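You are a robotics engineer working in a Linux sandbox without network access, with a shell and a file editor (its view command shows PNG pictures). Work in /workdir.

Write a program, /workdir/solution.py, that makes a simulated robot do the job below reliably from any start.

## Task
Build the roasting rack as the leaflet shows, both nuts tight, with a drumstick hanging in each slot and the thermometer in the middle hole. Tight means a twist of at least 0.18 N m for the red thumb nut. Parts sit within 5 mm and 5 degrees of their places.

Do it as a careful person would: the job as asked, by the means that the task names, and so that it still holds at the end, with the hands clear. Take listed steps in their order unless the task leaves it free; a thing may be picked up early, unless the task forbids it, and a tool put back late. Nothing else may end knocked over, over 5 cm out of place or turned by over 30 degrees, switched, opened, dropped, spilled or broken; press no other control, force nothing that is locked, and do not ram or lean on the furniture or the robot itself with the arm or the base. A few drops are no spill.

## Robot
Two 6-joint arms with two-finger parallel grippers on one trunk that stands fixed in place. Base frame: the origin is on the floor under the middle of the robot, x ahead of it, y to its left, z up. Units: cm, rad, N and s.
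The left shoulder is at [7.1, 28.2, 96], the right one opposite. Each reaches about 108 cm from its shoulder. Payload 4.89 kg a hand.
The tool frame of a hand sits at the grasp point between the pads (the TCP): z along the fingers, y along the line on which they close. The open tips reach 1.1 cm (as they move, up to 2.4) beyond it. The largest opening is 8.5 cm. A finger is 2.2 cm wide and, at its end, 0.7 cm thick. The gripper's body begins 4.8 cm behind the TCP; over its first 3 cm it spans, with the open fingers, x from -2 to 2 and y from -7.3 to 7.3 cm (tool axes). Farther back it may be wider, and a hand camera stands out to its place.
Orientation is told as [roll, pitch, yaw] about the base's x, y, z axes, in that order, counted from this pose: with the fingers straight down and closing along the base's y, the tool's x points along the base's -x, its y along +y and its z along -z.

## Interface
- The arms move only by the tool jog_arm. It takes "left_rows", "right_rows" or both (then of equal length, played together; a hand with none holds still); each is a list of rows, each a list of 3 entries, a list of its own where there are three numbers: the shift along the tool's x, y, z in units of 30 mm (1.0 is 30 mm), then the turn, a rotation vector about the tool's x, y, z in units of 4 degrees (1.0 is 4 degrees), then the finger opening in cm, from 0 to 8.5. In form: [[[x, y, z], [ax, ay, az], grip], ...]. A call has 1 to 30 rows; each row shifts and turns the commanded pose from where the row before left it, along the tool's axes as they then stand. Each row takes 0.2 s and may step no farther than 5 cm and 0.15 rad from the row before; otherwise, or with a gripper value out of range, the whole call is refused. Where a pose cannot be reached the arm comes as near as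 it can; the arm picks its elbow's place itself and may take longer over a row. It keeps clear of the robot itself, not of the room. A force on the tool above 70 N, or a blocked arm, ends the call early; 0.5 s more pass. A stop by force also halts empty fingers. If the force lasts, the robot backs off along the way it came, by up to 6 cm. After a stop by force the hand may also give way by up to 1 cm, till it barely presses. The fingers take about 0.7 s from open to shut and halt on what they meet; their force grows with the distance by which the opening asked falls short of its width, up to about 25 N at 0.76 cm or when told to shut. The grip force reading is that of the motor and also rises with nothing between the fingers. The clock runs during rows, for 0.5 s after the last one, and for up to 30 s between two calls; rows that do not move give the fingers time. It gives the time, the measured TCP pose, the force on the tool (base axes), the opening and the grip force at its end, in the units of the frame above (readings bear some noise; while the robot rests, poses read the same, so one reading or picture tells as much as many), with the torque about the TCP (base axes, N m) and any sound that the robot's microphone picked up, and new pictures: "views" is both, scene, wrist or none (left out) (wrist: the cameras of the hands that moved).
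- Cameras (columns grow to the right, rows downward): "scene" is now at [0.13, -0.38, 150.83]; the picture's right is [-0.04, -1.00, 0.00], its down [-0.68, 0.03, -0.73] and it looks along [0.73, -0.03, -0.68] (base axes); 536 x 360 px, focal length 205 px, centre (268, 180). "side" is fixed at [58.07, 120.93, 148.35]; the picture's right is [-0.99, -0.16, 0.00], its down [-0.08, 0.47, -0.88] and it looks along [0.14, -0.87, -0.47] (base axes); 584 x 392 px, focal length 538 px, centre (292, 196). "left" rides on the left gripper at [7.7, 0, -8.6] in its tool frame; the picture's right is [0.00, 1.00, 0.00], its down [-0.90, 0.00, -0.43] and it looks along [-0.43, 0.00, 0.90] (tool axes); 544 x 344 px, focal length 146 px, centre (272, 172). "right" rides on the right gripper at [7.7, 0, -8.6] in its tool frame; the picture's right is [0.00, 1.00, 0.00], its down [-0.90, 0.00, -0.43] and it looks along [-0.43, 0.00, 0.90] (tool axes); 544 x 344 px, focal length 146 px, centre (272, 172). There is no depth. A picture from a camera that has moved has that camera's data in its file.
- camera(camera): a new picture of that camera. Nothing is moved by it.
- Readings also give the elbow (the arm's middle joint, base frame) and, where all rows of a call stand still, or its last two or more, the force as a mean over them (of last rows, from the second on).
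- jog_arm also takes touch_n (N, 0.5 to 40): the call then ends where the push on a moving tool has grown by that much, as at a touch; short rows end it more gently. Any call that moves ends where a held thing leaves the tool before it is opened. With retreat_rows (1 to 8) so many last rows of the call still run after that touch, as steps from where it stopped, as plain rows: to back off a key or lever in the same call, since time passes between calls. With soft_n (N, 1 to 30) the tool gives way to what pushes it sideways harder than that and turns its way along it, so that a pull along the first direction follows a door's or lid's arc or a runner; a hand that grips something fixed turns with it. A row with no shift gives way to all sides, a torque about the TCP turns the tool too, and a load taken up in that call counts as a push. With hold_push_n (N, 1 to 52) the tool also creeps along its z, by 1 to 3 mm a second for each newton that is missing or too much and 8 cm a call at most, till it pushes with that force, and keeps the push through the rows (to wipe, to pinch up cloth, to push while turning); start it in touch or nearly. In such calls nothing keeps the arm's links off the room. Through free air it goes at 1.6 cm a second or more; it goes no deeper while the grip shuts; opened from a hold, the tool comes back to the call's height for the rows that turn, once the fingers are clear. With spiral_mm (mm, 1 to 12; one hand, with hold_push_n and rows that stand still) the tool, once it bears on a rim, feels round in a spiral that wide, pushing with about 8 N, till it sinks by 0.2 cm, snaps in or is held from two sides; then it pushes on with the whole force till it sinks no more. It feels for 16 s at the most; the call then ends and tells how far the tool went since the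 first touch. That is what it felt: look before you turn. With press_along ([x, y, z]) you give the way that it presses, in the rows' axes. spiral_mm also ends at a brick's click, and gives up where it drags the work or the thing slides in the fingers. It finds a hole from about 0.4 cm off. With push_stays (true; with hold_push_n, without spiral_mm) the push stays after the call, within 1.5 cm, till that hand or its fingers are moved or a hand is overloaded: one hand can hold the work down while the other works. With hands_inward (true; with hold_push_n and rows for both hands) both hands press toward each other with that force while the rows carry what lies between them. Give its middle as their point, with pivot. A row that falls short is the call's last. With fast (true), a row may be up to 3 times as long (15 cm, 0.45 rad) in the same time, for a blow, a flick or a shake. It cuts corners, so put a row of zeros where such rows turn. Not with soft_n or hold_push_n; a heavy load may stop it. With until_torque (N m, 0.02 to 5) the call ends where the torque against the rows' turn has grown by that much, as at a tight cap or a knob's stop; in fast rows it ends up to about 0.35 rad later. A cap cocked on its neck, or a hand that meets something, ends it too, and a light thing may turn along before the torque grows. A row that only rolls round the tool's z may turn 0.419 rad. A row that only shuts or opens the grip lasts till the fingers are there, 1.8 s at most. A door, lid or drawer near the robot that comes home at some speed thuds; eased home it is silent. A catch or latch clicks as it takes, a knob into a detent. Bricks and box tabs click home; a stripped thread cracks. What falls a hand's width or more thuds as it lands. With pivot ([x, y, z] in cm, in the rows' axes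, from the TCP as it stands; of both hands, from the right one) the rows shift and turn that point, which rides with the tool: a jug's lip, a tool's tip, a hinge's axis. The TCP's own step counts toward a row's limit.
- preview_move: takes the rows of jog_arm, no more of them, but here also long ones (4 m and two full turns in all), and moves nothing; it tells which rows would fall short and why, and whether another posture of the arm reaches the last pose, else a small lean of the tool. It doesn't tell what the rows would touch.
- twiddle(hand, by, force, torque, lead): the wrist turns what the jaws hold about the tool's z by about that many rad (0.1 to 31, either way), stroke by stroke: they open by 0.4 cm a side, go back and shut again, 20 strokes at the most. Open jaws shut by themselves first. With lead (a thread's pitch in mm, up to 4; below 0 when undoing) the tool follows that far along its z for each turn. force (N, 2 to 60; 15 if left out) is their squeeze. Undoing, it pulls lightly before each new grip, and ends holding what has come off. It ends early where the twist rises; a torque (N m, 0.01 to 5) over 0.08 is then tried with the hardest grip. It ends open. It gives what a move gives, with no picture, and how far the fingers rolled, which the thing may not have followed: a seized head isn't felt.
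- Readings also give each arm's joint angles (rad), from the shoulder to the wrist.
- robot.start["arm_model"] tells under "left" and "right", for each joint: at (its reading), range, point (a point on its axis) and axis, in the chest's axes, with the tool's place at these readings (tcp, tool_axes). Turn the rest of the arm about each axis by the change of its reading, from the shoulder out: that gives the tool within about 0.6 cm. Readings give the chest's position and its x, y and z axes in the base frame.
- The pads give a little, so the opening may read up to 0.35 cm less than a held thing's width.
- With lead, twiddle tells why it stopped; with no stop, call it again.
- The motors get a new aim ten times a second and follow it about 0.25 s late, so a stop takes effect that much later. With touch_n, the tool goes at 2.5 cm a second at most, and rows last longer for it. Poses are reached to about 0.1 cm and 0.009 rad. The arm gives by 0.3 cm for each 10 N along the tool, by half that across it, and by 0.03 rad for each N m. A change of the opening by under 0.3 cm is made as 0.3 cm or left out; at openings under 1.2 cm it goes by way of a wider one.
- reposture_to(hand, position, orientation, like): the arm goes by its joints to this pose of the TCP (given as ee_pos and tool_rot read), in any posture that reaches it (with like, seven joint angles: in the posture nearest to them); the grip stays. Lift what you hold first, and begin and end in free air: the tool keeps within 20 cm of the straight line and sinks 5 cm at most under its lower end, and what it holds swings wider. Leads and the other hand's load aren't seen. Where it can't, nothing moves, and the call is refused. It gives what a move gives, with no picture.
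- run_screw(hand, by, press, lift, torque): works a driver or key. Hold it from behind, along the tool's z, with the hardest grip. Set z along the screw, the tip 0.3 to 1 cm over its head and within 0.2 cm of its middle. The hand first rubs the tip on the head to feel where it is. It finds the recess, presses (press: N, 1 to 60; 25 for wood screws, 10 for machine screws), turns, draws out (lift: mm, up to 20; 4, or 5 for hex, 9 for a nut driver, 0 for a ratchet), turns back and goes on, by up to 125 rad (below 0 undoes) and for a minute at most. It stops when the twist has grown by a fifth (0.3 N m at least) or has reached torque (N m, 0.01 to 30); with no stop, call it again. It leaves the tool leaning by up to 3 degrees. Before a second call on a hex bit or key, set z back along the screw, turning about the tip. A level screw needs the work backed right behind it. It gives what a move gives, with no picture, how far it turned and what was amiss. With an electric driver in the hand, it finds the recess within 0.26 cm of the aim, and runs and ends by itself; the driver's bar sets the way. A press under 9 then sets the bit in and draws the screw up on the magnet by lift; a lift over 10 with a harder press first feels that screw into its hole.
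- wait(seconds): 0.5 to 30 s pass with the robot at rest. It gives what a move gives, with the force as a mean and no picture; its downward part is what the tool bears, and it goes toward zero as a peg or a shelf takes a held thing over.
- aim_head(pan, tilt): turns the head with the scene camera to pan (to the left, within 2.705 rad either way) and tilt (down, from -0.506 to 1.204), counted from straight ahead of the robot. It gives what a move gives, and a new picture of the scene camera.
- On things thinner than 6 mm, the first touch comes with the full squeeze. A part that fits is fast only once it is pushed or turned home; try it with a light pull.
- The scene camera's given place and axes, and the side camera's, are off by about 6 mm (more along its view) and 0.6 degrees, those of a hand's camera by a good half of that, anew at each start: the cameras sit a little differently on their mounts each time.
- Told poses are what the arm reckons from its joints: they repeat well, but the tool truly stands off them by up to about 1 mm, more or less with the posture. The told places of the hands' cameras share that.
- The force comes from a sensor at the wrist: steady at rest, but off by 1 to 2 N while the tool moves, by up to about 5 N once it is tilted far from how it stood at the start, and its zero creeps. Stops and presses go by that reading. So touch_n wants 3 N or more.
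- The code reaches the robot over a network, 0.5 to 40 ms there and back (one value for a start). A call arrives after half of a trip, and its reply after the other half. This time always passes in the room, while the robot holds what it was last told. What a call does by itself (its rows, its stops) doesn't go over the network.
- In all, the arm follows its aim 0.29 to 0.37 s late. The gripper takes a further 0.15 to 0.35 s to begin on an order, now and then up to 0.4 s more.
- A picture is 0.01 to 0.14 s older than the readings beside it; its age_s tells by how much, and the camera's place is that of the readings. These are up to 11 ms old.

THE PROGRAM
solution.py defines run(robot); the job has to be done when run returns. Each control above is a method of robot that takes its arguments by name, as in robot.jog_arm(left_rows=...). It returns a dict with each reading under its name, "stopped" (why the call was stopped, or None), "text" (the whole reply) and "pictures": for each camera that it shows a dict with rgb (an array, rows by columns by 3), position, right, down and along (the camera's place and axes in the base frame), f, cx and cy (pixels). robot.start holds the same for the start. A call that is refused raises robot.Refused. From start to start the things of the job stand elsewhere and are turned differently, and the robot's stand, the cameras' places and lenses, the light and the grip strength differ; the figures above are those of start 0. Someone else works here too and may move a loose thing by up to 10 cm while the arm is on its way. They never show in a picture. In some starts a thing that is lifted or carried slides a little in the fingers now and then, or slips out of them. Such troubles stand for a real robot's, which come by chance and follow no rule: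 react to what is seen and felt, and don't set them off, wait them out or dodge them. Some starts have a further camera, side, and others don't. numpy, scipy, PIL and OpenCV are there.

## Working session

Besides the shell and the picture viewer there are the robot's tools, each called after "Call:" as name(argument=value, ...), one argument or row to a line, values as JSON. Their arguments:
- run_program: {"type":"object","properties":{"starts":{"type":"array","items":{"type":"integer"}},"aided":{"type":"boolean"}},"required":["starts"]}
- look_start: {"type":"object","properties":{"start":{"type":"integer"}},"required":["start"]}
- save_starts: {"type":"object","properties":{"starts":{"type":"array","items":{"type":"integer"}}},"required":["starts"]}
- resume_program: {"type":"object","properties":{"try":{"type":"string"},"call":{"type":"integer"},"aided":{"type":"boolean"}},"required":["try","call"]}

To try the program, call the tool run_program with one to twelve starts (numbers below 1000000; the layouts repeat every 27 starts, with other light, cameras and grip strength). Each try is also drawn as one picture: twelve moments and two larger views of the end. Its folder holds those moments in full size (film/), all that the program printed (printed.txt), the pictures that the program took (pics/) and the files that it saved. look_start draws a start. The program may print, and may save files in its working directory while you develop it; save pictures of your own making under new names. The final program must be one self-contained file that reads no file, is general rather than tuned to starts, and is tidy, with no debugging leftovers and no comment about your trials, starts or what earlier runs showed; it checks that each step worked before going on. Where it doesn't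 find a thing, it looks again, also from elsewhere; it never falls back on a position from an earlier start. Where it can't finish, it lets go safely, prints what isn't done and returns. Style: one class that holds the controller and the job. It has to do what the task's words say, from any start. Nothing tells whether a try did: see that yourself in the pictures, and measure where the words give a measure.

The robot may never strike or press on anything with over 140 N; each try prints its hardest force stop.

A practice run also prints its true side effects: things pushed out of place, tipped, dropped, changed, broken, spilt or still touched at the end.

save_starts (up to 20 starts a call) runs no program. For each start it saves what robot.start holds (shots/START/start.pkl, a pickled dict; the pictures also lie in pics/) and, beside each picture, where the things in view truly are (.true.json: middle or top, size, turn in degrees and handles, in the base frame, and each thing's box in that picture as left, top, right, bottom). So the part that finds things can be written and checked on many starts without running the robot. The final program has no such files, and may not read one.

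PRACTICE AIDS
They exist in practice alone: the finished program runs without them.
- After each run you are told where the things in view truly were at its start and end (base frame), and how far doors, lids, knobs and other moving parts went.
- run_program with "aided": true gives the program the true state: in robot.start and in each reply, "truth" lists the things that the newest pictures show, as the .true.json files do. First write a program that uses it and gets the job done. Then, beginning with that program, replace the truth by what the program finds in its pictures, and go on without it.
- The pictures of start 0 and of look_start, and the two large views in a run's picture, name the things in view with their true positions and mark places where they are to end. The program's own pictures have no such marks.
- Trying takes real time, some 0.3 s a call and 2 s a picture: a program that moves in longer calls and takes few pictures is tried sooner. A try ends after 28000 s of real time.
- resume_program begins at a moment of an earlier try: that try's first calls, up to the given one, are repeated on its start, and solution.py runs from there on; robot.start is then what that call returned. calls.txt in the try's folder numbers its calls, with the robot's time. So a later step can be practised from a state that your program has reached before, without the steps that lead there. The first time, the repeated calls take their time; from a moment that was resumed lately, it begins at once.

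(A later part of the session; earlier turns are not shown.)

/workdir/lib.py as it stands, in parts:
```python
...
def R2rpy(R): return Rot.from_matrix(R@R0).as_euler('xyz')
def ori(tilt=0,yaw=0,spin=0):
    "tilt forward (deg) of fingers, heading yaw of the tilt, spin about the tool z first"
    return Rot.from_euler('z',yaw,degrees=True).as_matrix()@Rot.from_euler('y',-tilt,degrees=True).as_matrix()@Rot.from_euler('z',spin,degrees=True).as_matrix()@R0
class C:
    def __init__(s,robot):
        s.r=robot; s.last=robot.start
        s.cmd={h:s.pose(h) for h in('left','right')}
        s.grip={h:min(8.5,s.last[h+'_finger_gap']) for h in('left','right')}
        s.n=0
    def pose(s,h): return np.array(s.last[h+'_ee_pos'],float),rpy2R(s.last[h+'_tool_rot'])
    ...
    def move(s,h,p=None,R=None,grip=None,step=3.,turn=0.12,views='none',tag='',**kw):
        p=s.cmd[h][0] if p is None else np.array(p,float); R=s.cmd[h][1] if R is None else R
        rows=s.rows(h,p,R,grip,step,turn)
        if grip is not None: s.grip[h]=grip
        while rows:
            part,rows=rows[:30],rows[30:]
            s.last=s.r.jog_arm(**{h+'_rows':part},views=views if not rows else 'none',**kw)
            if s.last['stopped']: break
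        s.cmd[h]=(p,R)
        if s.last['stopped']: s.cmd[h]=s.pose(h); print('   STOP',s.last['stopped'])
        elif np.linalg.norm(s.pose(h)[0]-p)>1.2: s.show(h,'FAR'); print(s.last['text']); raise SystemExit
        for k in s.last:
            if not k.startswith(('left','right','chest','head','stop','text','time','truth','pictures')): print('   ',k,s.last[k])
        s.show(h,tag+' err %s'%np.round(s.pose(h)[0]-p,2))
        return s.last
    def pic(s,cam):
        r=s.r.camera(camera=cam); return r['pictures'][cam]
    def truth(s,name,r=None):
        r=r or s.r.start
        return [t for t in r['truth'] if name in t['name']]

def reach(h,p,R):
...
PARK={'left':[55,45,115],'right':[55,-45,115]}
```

View /workdir/v/a.png

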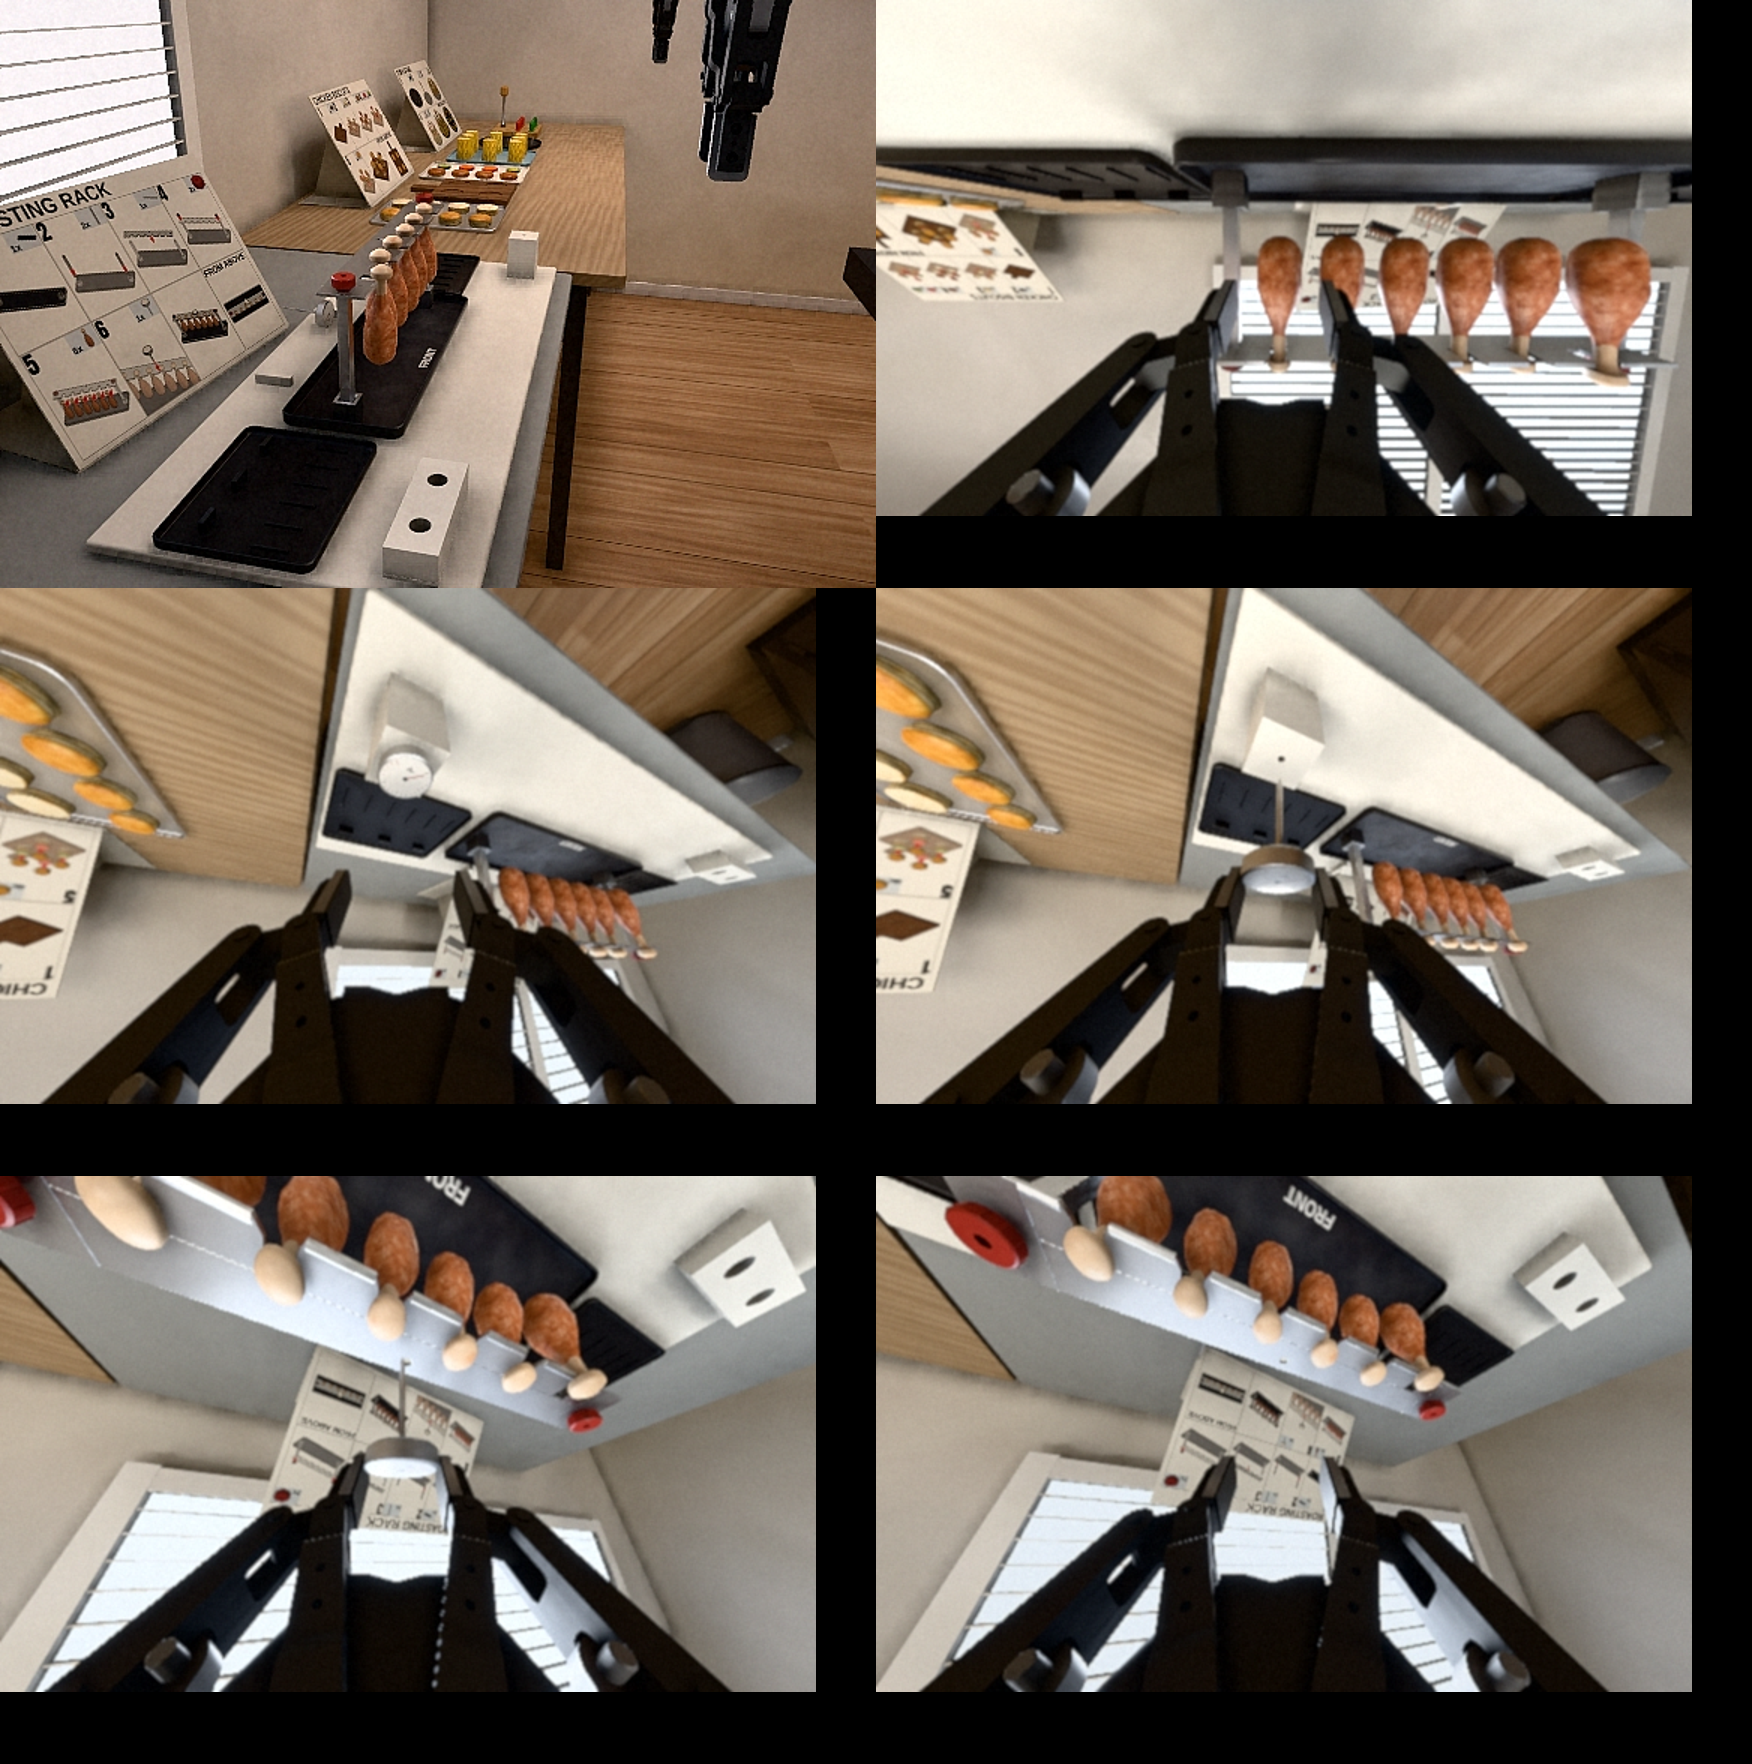

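```bash
cd /workdir
cat > solution.py <<'E'
import sys,os
sys.path.insert(0,'/workdir')
from lib import *
def run(robot):
    c=C(robot); c.show=lambda *a:None
    rail=c.truth('rail')[0]['centre']; X,Y=round(rail[0]-12.5-4.5)+4.5,round(rail[1])
    log=[]
    def snap(h,tag):
        r=robot.camera(camera=h); p=dict(r['pictures'][h]); p.update(tag=tag,hand=h,tcp=c.pose(h),gap=c.last[h+'_finger_gap'],truth=r['truth']); log.append(p); return r
    def near(r,name,p):
        T=[t for t in r['truth'] if name in t['name']]
        return min(T,key=lambda t:np.linalg.norm(np.array(t['centre'])-p)) if T else None
    def inhand(h,name,tag):
        r=snap(h,tag); p,R=c.pose(h); t=near(r,name,p)
        if t: print('HAND',tag,'t',c.last['time'],np.round(R.T@(np.array(t['centre'])-p),2),t['yaw'],t['tilt'],'gap',c.last[h+'_finger_gap'],t['centre'])
        return t
    try:
        for h in PARK: c.move(h,PARK[h],ori(0),grip=8.5)
        snap('left','park'); snap('right','park'); p=dict(c.pic('scene')); p.update(tag='scene',hand='scene'); log.append(p)
        for h,s in(('right',-1),('left',1)):
            c.move(h,[X-12,Y+s*28,108],ori(0)); snap(h,'high')
            c.move(h,[X-8,Y+s*8,106],ori(0)); snap(h,'high')
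            for dx,dy,z,t,hd,sp in((-3,17,88,0,0,0),(-3,17,88,0,0,80),(-3,17,88,0,0,-80),(3,15,90,35,0,-150*s),(3,15,92,30,-40*s,-60*s),(5,16,90,35,0,0)):
                if sp==-80: c.move(h,None,ori(0))
                if sp==-150*s: c.move(h,None,ori(0,0,-80*s)) if s>0 else (c.move(h,None,ori(0)),c.move(h,None,ori(0,0,80)))
                c.move(h,[X+dx,Y+s*dy,z],ori(t,hd,sp)); snap(h,'cal')
            c.move(h,[X-10,Y+s*15,108],ori(0)); c.move(h,PARK[h],ori(0))
        for k,(py,sy) in enumerate(((31.5,-18.6),(38.5,18.6))):
            h,hd=('right',90) if k==0 and Y<0 and X>87 else ('left',0)
            R=ori(55,hd); P=np.array([X-14,Y+py,86.]); S=np.array([X-.27,Y+sy,86.])
            c.move(h,P-9*R[:,2]+[0,0,12],R,grip=4); snap(h,'postlook')
            c.move(h,P-6*R[:,2],R); snap(h,'postlook')
            c.move(h,P,R,step=1.5); c.move(h,P,R,grip=0); inhand(h,'post','post0')
            c.move(h,P+[0,0,6],R,step=1); inhand(h,'post','post1')
            c.move(h,[X-12,Y+22,92],R); R=ori(55)
            c.move(h,S+[0,0,5],R); t=inhand(h,'post','post2')
            c.move(h,c.cmd[h][0]+[S[0]-t['centre'][0],S[1]-t['centre'][1],88.3-t['centre'][2]],R)
            c.move(h,c.cmd[h][0]+[0,0,-4.2],R,step=.3,touch_n=6)
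            c.move(h,c.pose(h)[0],R,grip=3.5)
            c.move(h,c.cmd[h][0]-7*R[:,2],R); inhand(h,'post','post3')
            c.move(h,c.cmd[h][0]+[-5,0,12],R)
            if h=='right' or k==1: c.move(h,PARK[h],ori(0))
        h,s=('left',1) if Y>-1 else ('right',-1)
        c.move(h,[X-8,Y+3*s,106],ori(20,0,-90*s)); R=ori(40,0,180); P=np.array([X+9.7,Y,78.3])
        c.move(h,[X+3,Y,100],R,grip=4.8); snap(h,'raillook')
        c.move(h,P+[-1,0,7],R); t=inhand(h,'rail','raillook')
        P=np.array(t['centre'])+[-2.85,0,1.3]
        c.move(h,P+[0,0,3],R); snap(h,'raillook'); c.move(h,P,R,step=.3,touch_n=4); c.move(h,None,R,grip=0); inhand(h,'rail','rail0')
        c.move(h,P+[0,0,3],R,step=.5); c.move(h,P+[-2,0,18],R,step=1.5); inhand(h,'rail','rail1')
        c.move(h,[X-3.3,Y,95.6],R,step=1.5); t=inhand(h,'rail','rail2')
        c.move(h,c.cmd[h][0]+[X-.4-t['centre'][0],Y-t['centre'][1],0])
        c.move(h,c.cmd[h][0]+[0,0,-3],None,step=.15,touch_n=5); inhand(h,'rail','rail3')
        c.move(h,None,None,grip=4.8); c.move(h,c.cmd[h][0]+[-4,0,3]); inhand(h,'rail','rail4')
        c.move(h,[X-14,Y+3*s,106],ori(20,0,-90*s)); c.move(h,PARK[h],ori(0))
        nuts=sorted({tuple(t['centre']) for p in log[:20] for t in p.get('truth',[]) if 'nut' in t['name']},key=lambda n:-n[1])
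        for (h,s),n in zip((('left',1),('right',-1)),nuts):
            n=list(n[:2])
            if reach(h,n+[100],ori(0))[0]<1 or np.hypot(n[0]-X+14,n[1]-Y+38.5)<10 or abs(n[0]-X)<11.5: print('skip nut'); continue
            c.move(h,n+[102],ori(0),grip=4.5); c.move(h,n+[86],ori(0)); t=inhand(h,'nut','nutlook'); print('nut moved',np.round(np.array(t['centre'][:2])-n,1)); n=t['centre'][:2]
            c.move(h,n+[81]); t=inhand(h,'nut','nutlook'); c.move(h,n+[78.05],step=1); c.move(h,None,None,grip=0); inhand(h,'nut','nut0')
            c.move(h,n+[100]); inhand(h,'nut','nut1'); R=ori(4 if reach(h,[X,Y+s*18.6,98],ori(0))[0]<.2 else 0)
            c.move(h,[X-.27,Y+s*18.6,98],R); t=inhand(h,'nut','nut2')
            c.move(h,c.cmd[h][0]+[X-.27-t['centre'][0],Y+s*18.6-t['centre'][1],-1.2])
            c.move(h,c.cmd[h][0]+[0,0,-2],step=.15,touch_n=4); inhand(h,'nut','nut3')
            for i in range(5):
                r=c.last=robot.twiddle(hand=h,by=31,force=15,torque=.3,lead=1.0); c.cmd[h]=c.pose(h); c.grip[h]=r[h+'_finger_gap']; print('TW',r['fingers rolled'],r['stopped'])
                if r['stopped']: break
            c.move(h,c.cmd[h][0]+[-1,0,3],None,grip=4); inhand(h,'nut','nut4'); c.move(h,c.cmd[h][0]+[-8,0,5]); c.move(h,None,ori(0,0,-80) if R2rpy(c.cmd[h][1])[2]<0 else ori(0)); c.move(h,PARK[h],ori(0))
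        for h,s in(('left',1),('right',-1)):
          for dy,sy,lean in((40,2.8,0),(33.4,8.4,0),(26.8,14,12)):
            dy*=s; sy*=s; lean*=s
            R=Rot.from_euler('x',-lean,degrees=True).as_matrix()@ori(-8)
            G=np.array([X+2.5-2.9,Y+dy,77.9]); P=G-.9*R[:,2]; N=R.T@(G+[7.85,0,0]-P)
            c.move(h,[X-6,Y+dy+4*s,102],ori(0),grip=5.5)
            c.move(h,P+[0,3*s if lean else 0,8],R); t=inhand(h,'drum','drumlook')
            c.move(h,P-4*R[:,2],R); c.move(h,P,R,step=1,touch_n=8); c.move(h,None,None,grip=0); inhand(h,'drum','drum0')
            c.move(h,P-4*R[:,2],R,step=1); c.move(h,[X-5,Y+33*s,96],ori(10)); R=ori(70); c.move(h,[X-11,Y+27*s,97],ori(60))
            H=np.array([X-1.25,Y+sy,93.45])-R@N
            c.move(h,H+[-5,0,0],R); inhand(h,'drum','drum2')
            c.move(h,H+[.3,0,0],R,step=.3,touch_n=6); c.move(h,c.cmd[h][0]+[-.05,0,-1.2],R,step=.15,touch_n=3)
            c.move(h,None,R,grip=4.8); c.move(h,c.cmd[h][0]+[-7,0,0],R,step=1); inhand(h,'drum','drum4')
            c.move(h,[X-12,Y+22*s,98],ori(50))
          c.move(h,PARK[h],ori(0))
        h='right'; R=ori(35,25); D=np.array([X-14,Y-38.5,83.1]); P=D-R@[1.0,0,2.2]
        c.move(h,[X-12,Y-38.5,92],ori(0),grip=6); snap(h,'thermolook')
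        c.move(h,P+[0,0,6],R); inhand(h,'thermo','thermolook')
        c.move(h,P,R,step=1,touch_n=5); c.move(h,None,None,grip=0); inhand(h,'thermo','thermo0')
        c.move(h,P+[0,0,9],R,step=1.5); inhand(h,'thermo','thermo1'); c.move(h,P+[0,0,20],R)
        Q=P-D+[X+1.25,Y,92.7+7.0+.7]; c.move(h,Q+[0,0,2.5],R); c.move(h,Q,R); t=inhand(h,'thermo','thermo2')
        c.move(h,c.cmd[h][0]+[X+1.25-t['centre'][0],Y-t['centre'][1],0])
        c.move(h,c.cmd[h][0]+[0,0,-8.2],R,step=.3,touch_n=3); inhand(h,'thermo','thermo3')
        c.move(h,None,None,grip=5); c.move(h,c.cmd[h][0]-5*R[:,2],R); inhand(h,'thermo','thermo4')
        c.move(h,c.cmd[h][0]+[-5,0,5]); c.move(h,PARK[h],ori(0))
    except (SystemExit,TypeError) as e: print('ABORT',repr(e))
    import pickle; pickle.dump(dict(X=X,Y=Y,log=log,start={k:v for k,v in robot.start.items()}),open('log.pkl','wb'))
    for i in range(12): print('.'*250)
E
```

```text
(no output)
```

Call:
run_program(
  starts=[2,3,7,8,14,26],
  aided=true,
)

```text
start 2: the program ran to its end; ended at 179 s after 119 calls; force stops 0; side effects: none; picture: runs/012_start2/film.png
truly, at the start (base frame, cm): rack post middle [70.5, 39.5, 84.6], turned -90.0 degrees; rack post middle [70.5, 32.5, 84.6], turned -90.0 degrees; slotted rail middle [97.0, 1.0, 77.0], turned -90.0 degrees; spiced drumstick middle [87.0, 41.0, 77.9], turned -90.0 degrees; spiced drumstick middle [87.0, 34.4, 77.9], turned -90.0 degrees; spiced drumstick middle [87.0, 27.8, 77.9], turned -90.0 degrees; spiced drumstick middle [87.0, -25.8, 77.9], turned -90.0 degrees; spiced drumstick middle [87.0, -32.4, 77.9], turned -90.0 degrees; spiced drumstick middle [87.0, -39.0, 77.9], turned -90.0 degrees; oven thermometer middle [70.5, -37.5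, 80.1], turned -90.0 degrees; red thumb nut middle [67.8, -31.0, 76.2], turned -41.0 degrees; red thumb nut middle [70.2, -5.4, 76.2], turned 131.0 degrees; ribbed meat tray middle [87.0, -32.4, 76.3], turned -90.0 degrees
truly, at the end (base frame, cm): rack post middle [84.2, 19.6, 84.6], turned -90.0 degrees; rack post middle [84.3, -17.6, 84.6], turned -90.0 degrees; slotted rail middle [84.0, 1.0, 92.5], turned -90.0 degrees; spiced drumstick middle [87.0, 41.0, 77.9], turned -90.0 degrees; spiced drumstick middle [87.0, 34.4, 77.9], turned -90.0 degrees; spiced drumstick middle [87.0, 27.8, 77.9], turned -90.0 degrees; spiced drumstick middle [87.0, -25.8, 77.9], turned -90.0 degrees; spiced drumstick middle [87.0, -32.4, 77.9], turned -90.0 degrees; spiced drumstick middle [87.0, -39.0, 77.9], turned -90.0 degrees; oven thermometer middle [70.5, -37.5, 80.1], turned -90.0 degrees; red thumb nut middle [67.8, -31.0, 76.2], turned -41.0 degrees; red thumb nut middle [72.7, -14.1, 76.2], turned 131.0 degrees; ribbed meat tray middle [87.0, 34.4, 76.3], turned -90.0 degrees
................................................................................................................................................................................................................................................
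..........................................................................................................................................................................................................................................................
..........................................................................................................................................................................................................................................................
..........................................................................................................................................................................................................................................................
..........................................................................................................................................................................................................................................................
..........................................................................................................................................................................................................................................................
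..........................................................................................................................................................................................................................................................
..........................................................................................................................................................................................................................................................
..........................................................................................................................................................................................................................................................
..........................................................................................................................................................................................................................................................

start 3: the program ran to its end; ended at 565 s after 260 calls; force stops 0; side effects: leg broken; leg broken; leg broken; leg broken; leg broken; leg broken; picture: runs/012_start3/film.png
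truly, at the start (base frame, cm): rack post middle [70.5, 44.5, 84.6], turned -90.0 degrees; rack post middle [70.5, 37.5, 84.6], turned -90.0 degrees; slotted rail middle [97.0, 6.0, 77.0], turned -90.0 degrees; spiced drumstick middle [87.0, 46.0, 77.9], turned -90.0 degrees; spiced drumstick middle [87.0, 39.4, 77.9], turned -90.0 degrees; spiced drumstick middle [87.0, 32.8, 77.9], turned -90.0 degrees; spiced drumstick middle [87.0, -20.8, 77.9], turned -90.0 degrees; spiced drumstick middle [87.0, -27.4, 77.9], turned -90.0 degrees; spiced drumstick middle [87.0, -34.0, 77.9], turned -90.0 degrees; oven thermometer middle [70.5, -32.5, 80.1], turned -90.0 degrees; red thumb nut middle [73.8, -9.7, 76.2], turned 166.0 degrees; red thumb nut middle [66.4, -9.8, 76.2], turned 142.0 degrees; ribbed meat tray middle [87.0, 39.4, 76.3], turned -90.0 degrees; ribbed meat tray middle [87.0, -27.4, 76.3], turned -90.0 degrees
truly, at the end (base frame, cm): rack post middle [84.3, 24.6, 84.6], turned -90.0 degrees; rack post middle [84.4, -12.7, 84.6], turned -92.0 degrees; slotted rail middle [84.3, 6.0, 92.5], turned -90.0 degrees; spiced drumstick middle [83.4, 8.7, 87.8], turned -75.0 degrees; spiced drumstick middle [83.3, 14.4, 87.8], turned -74.0 degrees; spiced drumstick middle [83.3, 20.1, 87.8], turned -65.0 degrees; spiced drumstick middle [83.1, -8.1, 87.8], turned -84.0 degrees; spiced drumstick middle [83.4, -2.4, 87.8], turned -75.0 degrees; spiced drumstick middle [83.4, 3.2, 87.8], turned -75.0 degrees; oven thermometer middle [83.9, 6.0, 95.2], turned -91.0 degrees; red thumb nut middle [73.8, -9.7, 76.2], turned 166.0 degrees; red thumb nut middle [84.4, -12.7, 93.5], turned 121.0 degrees
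................................................................................................................................................................................................................................................
..........................................................................................................................................................................................................................................................
..........................................................................................................................................................................................................................................................
..........................................................................................................................................................................................................................................................
..........................................................................................................................................................................................................................................................
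..........................................................................................................................................................................................................................................................
..........................................................................................................................................................................................................................................................
..........................................................................................................................................................................................................................................................
..........................................................................................................................................................................................................................................................
..........................................................................................................................................................................................................................................................

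start 7: the program ran to its end; ended at 750 s after 283 calls; force stops 0; side effects: leg broken; leg broken; leg broken; picture: runs/012_start7/film.png
truly, at the start (base frame, cm): rack post middle [70.5, 34.5, 84.6], turned -90.0 degrees; rack post middle [70.5, 27.5, 84.6], turned -90.0 degrees; slotted rail middle [97.0, -4.0, 77.0], turned -90.0 degrees; spiced drumstick middle [87.0, 36.0, 77.9], turned -90.0 degrees; spiced drumstick middle [87.0, 29.4, 77.9], turned -90.0 degrees; spiced drumstick middle [87.0, 22.8, 77.9], turned -90.0 degrees; spiced drumstick middle [87.0, -30.8, 77.9], turned -90.0 degrees; spiced drumstick middle [87.0, -37.4, 77.9], turned -90.0 degrees; spiced drumstick middle [87.0, -44.0, 77.9], turned -90.0 degrees; oven thermometer middle [70.5, -42.5, 80.1], turned -90.0 degrees; red thumb nut middle [72.5, -9.8, 76.2], turned -172.0 degrees; red thumb nut middle [65.3, -18.3, 76.2], turned 44.0 degrees
truly, at the end (base frame, cm): rack post middle [84.5, 14.6, 84.6], turned -92.0 degrees; rack post middle [84.3, -22.7, 84.6], turned -92.0 degrees; slotted rail middle [84.3, -4.0, 92.5], turned -90.0 degrees; spiced drumstick middle [83.3, -1.3, 87.8], turned -74.0 degrees; spiced drumstick middle [83.2, 4.4, 87.8], turned -74.0 degrees; spiced drumstick middle [83.3, 10.1, 87.8], turned -64.0 degrees; spiced drumstick middle [81.8, -17.9, 87.8], turned -83.0 degrees; spiced drumstick middle [83.3, -12.4, 87.8], turned -75.0 degrees; spiced drumstick middle [83.3, -6.8, 87.8], turned -75.0 degrees; oven thermometer middle [85.9, -4.1, 89.9], turned -92.0 degrees; red thumb nut middle [84.5, 14.6, 93.5], turned 168.0 degrees; red thumb nut middle [84.3, -22.7, 93.5], turned 23.0 degrees
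................................................................................................................................................................................................................................................
..........................................................................................................................................................................................................................................................
..........................................................................................................................................................................................................................................................
..........................................................................................................................................................................................................................................................
..........................................................................................................................................................................................................................................................
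..........................................................................................................................................................................................................................................................
..........................................................................................................................................................................................................................................................
..........................................................................................................................................................................................................................................................
..........................................................................................................................................................................................................................................................
..........................................................................................................................................................................................................................................................

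start 8: the program ran to its end; ended at 178 s after 120 calls; force stops 0; side effects: none; picture: runs/012_start8/film.png
truly, at the start (base frame, cm): rack post middle [75.5, 34.5, 84.6], turned -90.0 degrees; rack post middle [75.5, 27.5, 84.6], turned -90.0 degrees; slotted rail middle [102.0, -4.0, 77.0], turned -90.0 degrees; spiced drumstick middle [92.0, 36.0, 77.9], turned -90.0 degrees; spiced drumstick middle [92.0, 29.4, 77.9], turned -90.0 degrees; spiced drumstick middle [92.0, 22.8, 77.9], turned -90.0 degrees; spiced drumstick middle [92.0, -30.8, 77.9], turned -90.0 degrees; spiced drumstick middle [92.0, -37.4, 77.9], turned -90.0 degrees; spiced drumstick middle [92.0, -44.0, 77.9], turned -90.0 degrees; oven thermometer middle [75.5, -42.5, 80.1], turned -90.0 degrees; red thumb nut middle [77.4, -10.8, 76.2], turned -85.0 degrees; red thumb nut middle [72.8, -14.0, 76.2], turned -82.0 degrees
truly, at the end (base frame, cm): rack post middle [89.2, 14.6, 84.6], turned -90.0 degrees; rack post middle [89.2, -22.6, 84.6], turned 180.0 degrees; slotted rail middle [89.1, -4.1, 92.5], turned -90.0 degrees; spiced drumstick middle [92.0, 36.0, 77.9], turned -90.0 degrees; spiced drumstick middle [92.0, 29.4, 77.9], turned -90.0 degrees; spiced drumstick middle [92.0, 22.8, 77.9], turned -90.0 degrees; spiced drumstick middle [92.0, -30.8, 77.9], turned -90.0 degrees; spiced drumstick middle [92.0, -37.4, 77.9], turned -90.0 degrees; spiced drumstick middle [92.0, -44.0, 77.9], turned -90.0 degrees; oven thermometer middle [75.5, -42.5, 80.1], turned -90.0 degrees; red thumb nut middle [77.4, -10.8, 76.2], turned -85.0 degrees; red thumb nut middle [75.7, -22.3, 76.2], turned -81.0 degrees; ribbed meat tray middle [92.0, -37.4, 76.3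], turned -90.0 degrees; drip pan middle [89.5, -4.0, 77.2], turned -90.0 degrees; white prep board middle [88.0, -4.0, 78.4], turned -90.0 degrees; rack leaflet middle [122.2, -6.2, 87.3], turned -88.0 degrees
................................................................................................................................................................................................................................................
..........................................................................................................................................................................................................................................................
..........................................................................................................................................................................................................................................................
..........................................................................................................................................................................................................................................................
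..........................................................................................................................................................................................................................................................
..........................................................................................................................................................................................................................................................
..........................................................................................................................................................................................................................................................
..........................................................................................................................................................................................................................................................
..........................................................................................................................................................................................................................................................
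..........................................................................................................................................................................................................................................................

start 14: the program ran to its end; ended at 569 s after 260 calls; force stops 0; side effects: leg gauge on the floor; picture: runs/012_start14/film.png
truly, at the start (base frame, cm): rack post middle [75.5, 44.5, 84.6], turned -90.0 degrees; rack post middle [75.5, 37.5, 84.6], turned -90.0 degrees; slotted rail middle [102.0, 6.0, 77.0], turned -90.0 degrees; spiced drumstick middle [92.0, 46.0, 77.9], turned -90.0 degrees; spiced drumstick middle [92.0, 39.4, 77.9], turned -90.0 degrees; spiced drumstick middle [92.0, 32.8, 77.9], turned -90.0 degrees; spiced drumstick middle [92.0, -20.8, 77.9], turned -90.0 degrees; spiced drumstick middle [92.0, -27.4, 77.9], turned -90.0 degrees; spiced drumstick middle [92.0, -34.0, 77.9], turned -90.0 degrees; oven thermometer middle [75.5, -32.5, 80.1], turned -90.0 degrees; red thumb nut middle [71.0, -25.5, 76.2], turned -29.0 degrees; red thumb nut middle [70.4, 7.6, 76.2], turned -149.0 degrees; ribbed meat tray middle [92.0, -27.4, 76.3], turned -90.0 degrees; white prep board middle [88.0, 6.0, 78.4], turned -90.0 degrees; drip pan middle [89.5, 6.0, 77.2], turned -90.0 degrees
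truly, at the end (base frame, cm): rack post middle [91.9, 24.4, 84.6], turned -94.0 degrees; rack post middle [90.1, -12.7, 84.6], turned -93.0 degrees; slotted rail middle [90.9, 5.9, 92.5], turned -92.0 degrees; spiced drumstick middle [87.1, 8.7, 82.1], turned -75.0 degrees; spiced drumstick middle [88.5, 13.6, 87.7], turned -75.0 degrees; spiced drumstick middle [88.5, 19.4, 87.6], turned -64.0 degrees; spiced drumstick middle [87.8, -7.9, 87.8], turned -78.0 degrees; spiced drumstick middle [88.2, -2.3, 87.8], turned -75.0 degrees; spiced drumstick middle [88.4, 3.4, 87.8], turned -72.0 degrees; oven thermometer middle [28.6, -98.6, 2.1], turned -91.0 degrees; red thumb nut middle [71.0, -25.5, 76.2], turned -29.0 degrees; red thumb nut middle [91.8, 24.4, 93.5], turned 178.0 degrees
................................................................................................................................................................................................................................................
..........................................................................................................................................................................................................................................................
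..........................................................................................................................................................................................................................................................
..........................................................................................................................................................................................................................................................
..........................................................................................................................................................................................................................................................
..........................................................................................................................................................................................................................................................
..........................................................................................................................................................................................................................................................
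..........................................................................................................................................................................................................................................................
..........................................................................................................................................................................................................................................................
..........................................................................................................................................................................................................................................................

start 26: the program ran to its end; ended at 10 s after 8 calls; force stops 0; side effects: none; picture: runs/012_start26/film.png
truly, at the start (base frame, cm): rack post middle [75.5, 49.5, 84.6], turned -90.0 degrees; rack post middle [75.5, 42.5, 84.6], turned -90.0 degrees; slotted rail middle [102.0, 11.0, 77.0], turned -90.0 degrees; spiced drumstick middle [92.0, 51.0, 77.9], turned -90.0 degrees; spiced drumstick middle [92.0, 44.4, 77.9], turned -90.0 degrees; spiced drumstick middle [92.0, 37.8, 77.9], turned -90.0 degrees; spiced drumstick middle [92.0, -15.8, 77.9], turned -90.0 degrees; spiced drumstick middle [92.0, -22.4, 77.9], turned -90.0 degrees; spiced drumstick middle [92.0, -29.0, 77.9], turned -90.0 degrees; oven thermometer middle [75.5, -27.5, 80.1], turned -90.0 degrees; red thumb nut middle [77.5, 13.6, 76.2], turned -112.0 degrees; red thumb nut middle [72.1, 12.7, 76.2], turned 110.0 degrees; ribbed meat tray middle [92.0, 44.4, 76.3], turned -90.0 degrees; white prep board middle [88.0, 11.0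, 78.4], turned -90.0 degrees
truly, at the end (base frame, cm): rack post middle [75.5, 49.5, 84.6], turned -90.0 degrees; rack post middle [75.5, 42.5, 84.6], turned -90.0 degrees; slotted rail middle [102.0, 11.0, 77.0], turned -90.0 degrees; spiced drumstick middle [92.0, 51.0, 77.9], turned -90.0 degrees; spiced drumstick middle [92.0, 44.4, 77.9], turned -90.0 degrees; spiced drumstick middle [92.0, 37.8, 77.9], turned -90.0 degrees; spiced drumstick middle [92.0, -15.8, 77.9], turned -90.0 degrees; spiced drumstick middle [92.0, -22.4, 77.9], turned -90.0 degrees; spiced drumstick middle [92.0, -29.0, 77.9], turned -90.0 degrees; oven thermometer middle [75.5, -27.5, 80.1], turned -90.0 degrees; red thumb nut middle [77.5, 13.6, 76.2], turned -112.0 degrees; red thumb nut middle [72.1, 12.7, 76.2], turned 110.0 degrees; drip pan middle [89.5, 11.0, 77.2], turned -90.0 degrees; white prep board middle [88.0, 11.0, 78.4], turned -90.0 degrees; ribbed meat tray middle [92.0, -22.4, 76.3], turned -90.0 degrees
................................................................................................................................................................................................................................................
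..........................................................................................................................................................................................................................................................
..........................................................................................................................................................................................................................................................
..........................................................................................................................................................................................................................................................
..........................................................................................................................................................................................................................................................
..........................................................................................................................................................................................................................................................
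..........................................................................................................................................................................................................................................................
..........................................................................................................................................................................................................................................................
..........................................................................................................................................................................................................................................................
..........................................................................................................................................................................................................................................................
```

```bash
cd /workdir; cat lib.py; ls runs | tail -20
```

```text
import numpy as np, json
from scipy.spatial.transform import Rotation as Rot
R0=np.diag([-1.,1.,-1.])
def rpy2R(r): return Rot.from_euler('xyz',r).as_matrix()@R0
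def R2rpy(R): return Rot.from_matrix(R@R0).as_euler('xyz')
def ori(tilt=0,yaw=0,spin=0):
    "tilt forward (deg) of fingers, heading yaw of the tilt, spin about the tool z first"
    return Rot.from_euler('z',yaw,degrees=True).as_matrix()@Rot.from_euler('y',-tilt,degrees=True).as_matrix()@Rot.from_euler('z',spin,degrees=True).as_matrix()@R0
class C:
    def __init__(s,robot):
        s.r=robot; s.last=robot.start
        s.cmd={h:s.pose(h) for h in('left','right')}
        s.grip={h:min(8.5,s.last[h+'_finger_gap']) for h in('left','right')}
        s.n=0
    def pose(s,h): return np.array(s.last[h+'_ee_pos'],float),rpy2R(s.last[h+'_tool_rot'])
    def rows(s,h,p,R,grip=None,step=3.,turn=0.12,frm=None):
        p0,Ra=frm or s.cmd[h]; p=np.array(p,float)
        rv=Rot.from_matrix(Ra.T@R).as_rotvec()
        n=max(1,int(np.ceil(max(np.linalg.norm(p-p0)/step,np.linalg.norm(rv)/turn))))
        g=s.grip[h] if grip is None else grip
        out=[];Rc=Ra
        for i in range(n):
            out.append([list(Rc.T@(p-p0)/n/3.),list(np.degrees(rv/n)/4),g])
            Rc=Rc@Rot.from_rotvec(rv/n).as_matrix()
        return out
    def show(s,h,tag=''):
        l=s.last
        print(tag,h,'t',l['time'],'p',l[h+'_ee_pos'],'rot',l[h+'_tool_rot'],'F',l[h+'_wrist_force'],'T',l[h+'_torque'],'gap',l[h+'_finger_gap'],l[h+'_grasp_force'])
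    def move(s,h,p=None,R=None,grip=None,step=3.,turn=0.12,views='none',tag='',**kw):
        p=s.cmd[h][0] if p is None else np.array(p,float); R=s.cmd[h][1] if R is None else R
        rows=s.rows(h,p,R,grip,step,turn)
        if grip is not None: s.grip[h]=grip
        while rows:
            part,rows=rows[:30],rows[30:]
            s.last=s.r.jog_arm(**{h+'_rows':part},views=views if not rows else 'none',**kw)
            if s.last['stopped']: break
        s.cmd[h]=(p,R)
        if s.last['stopped']: s.cmd[h]=s.pose(h); print('   STOP',s.last['stopped'])
        elif np.linalg.norm(s.pose(h)[0]-p)>1.2: s.show(h,'FAR'); print(s.last['text']); raise SystemExit
        for k in s.last:
            if not k.startswith(('left','right','chest','head','stop','text','time','truth','pictures')): print('   ',k,s.last[k])
        s.show(h,tag+' err %s'%np.round(s.pose(h)[0]-p,2))
        return s.last
    def pic(s,cam):
        r=s.r.camera(camera=cam); return r['pictures'][cam]
    def truth(s,name,r=None):
        r=r or s.r.start
        return [t for t in r['truth'] if name in t['name']]

def reach(h,p,R):
    "returns slack of arm stretch (cm), wrist1 capsule end, q6"
    sg=1 if h=='left' else -1
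    base=np.array([6.,42.*sg,96.]); W=np.array(p,float)-24.2*R[:,2]-base
    r=np.hypot(W[0],W[1]); psi=np.arctan2(W[1],W[0])+sg*np.arcsin(13.4/r)
    f=np.array([np.cos(psi),np.sin(psi),0]); n=np.array([-f[1],f[0],0])
    a=np.cross(R[:,2],n); a/=np.linalg.norm(a)
    V=W-10*a; D=np.hypot(V@f,V[2])
    return 81.7-D, base+W-11*a, np.arctan2(a@R[:,1],-a@R[:,0])

def tr(r,n): print('   TRUE',n,[(t['centre'],t['yaw'],t['tilt']) for t in r['truth'] if n in t['name']])
PARK={'left':[55,45,115],'right':[55,-45,115]}
003_start10
004_start0
005_start0
006_start1
007_start1
008_start1
009_start1
010_start1
011_start1
012_start14
012_start2
012_start26
012_start3
012_start7
012_start8
```

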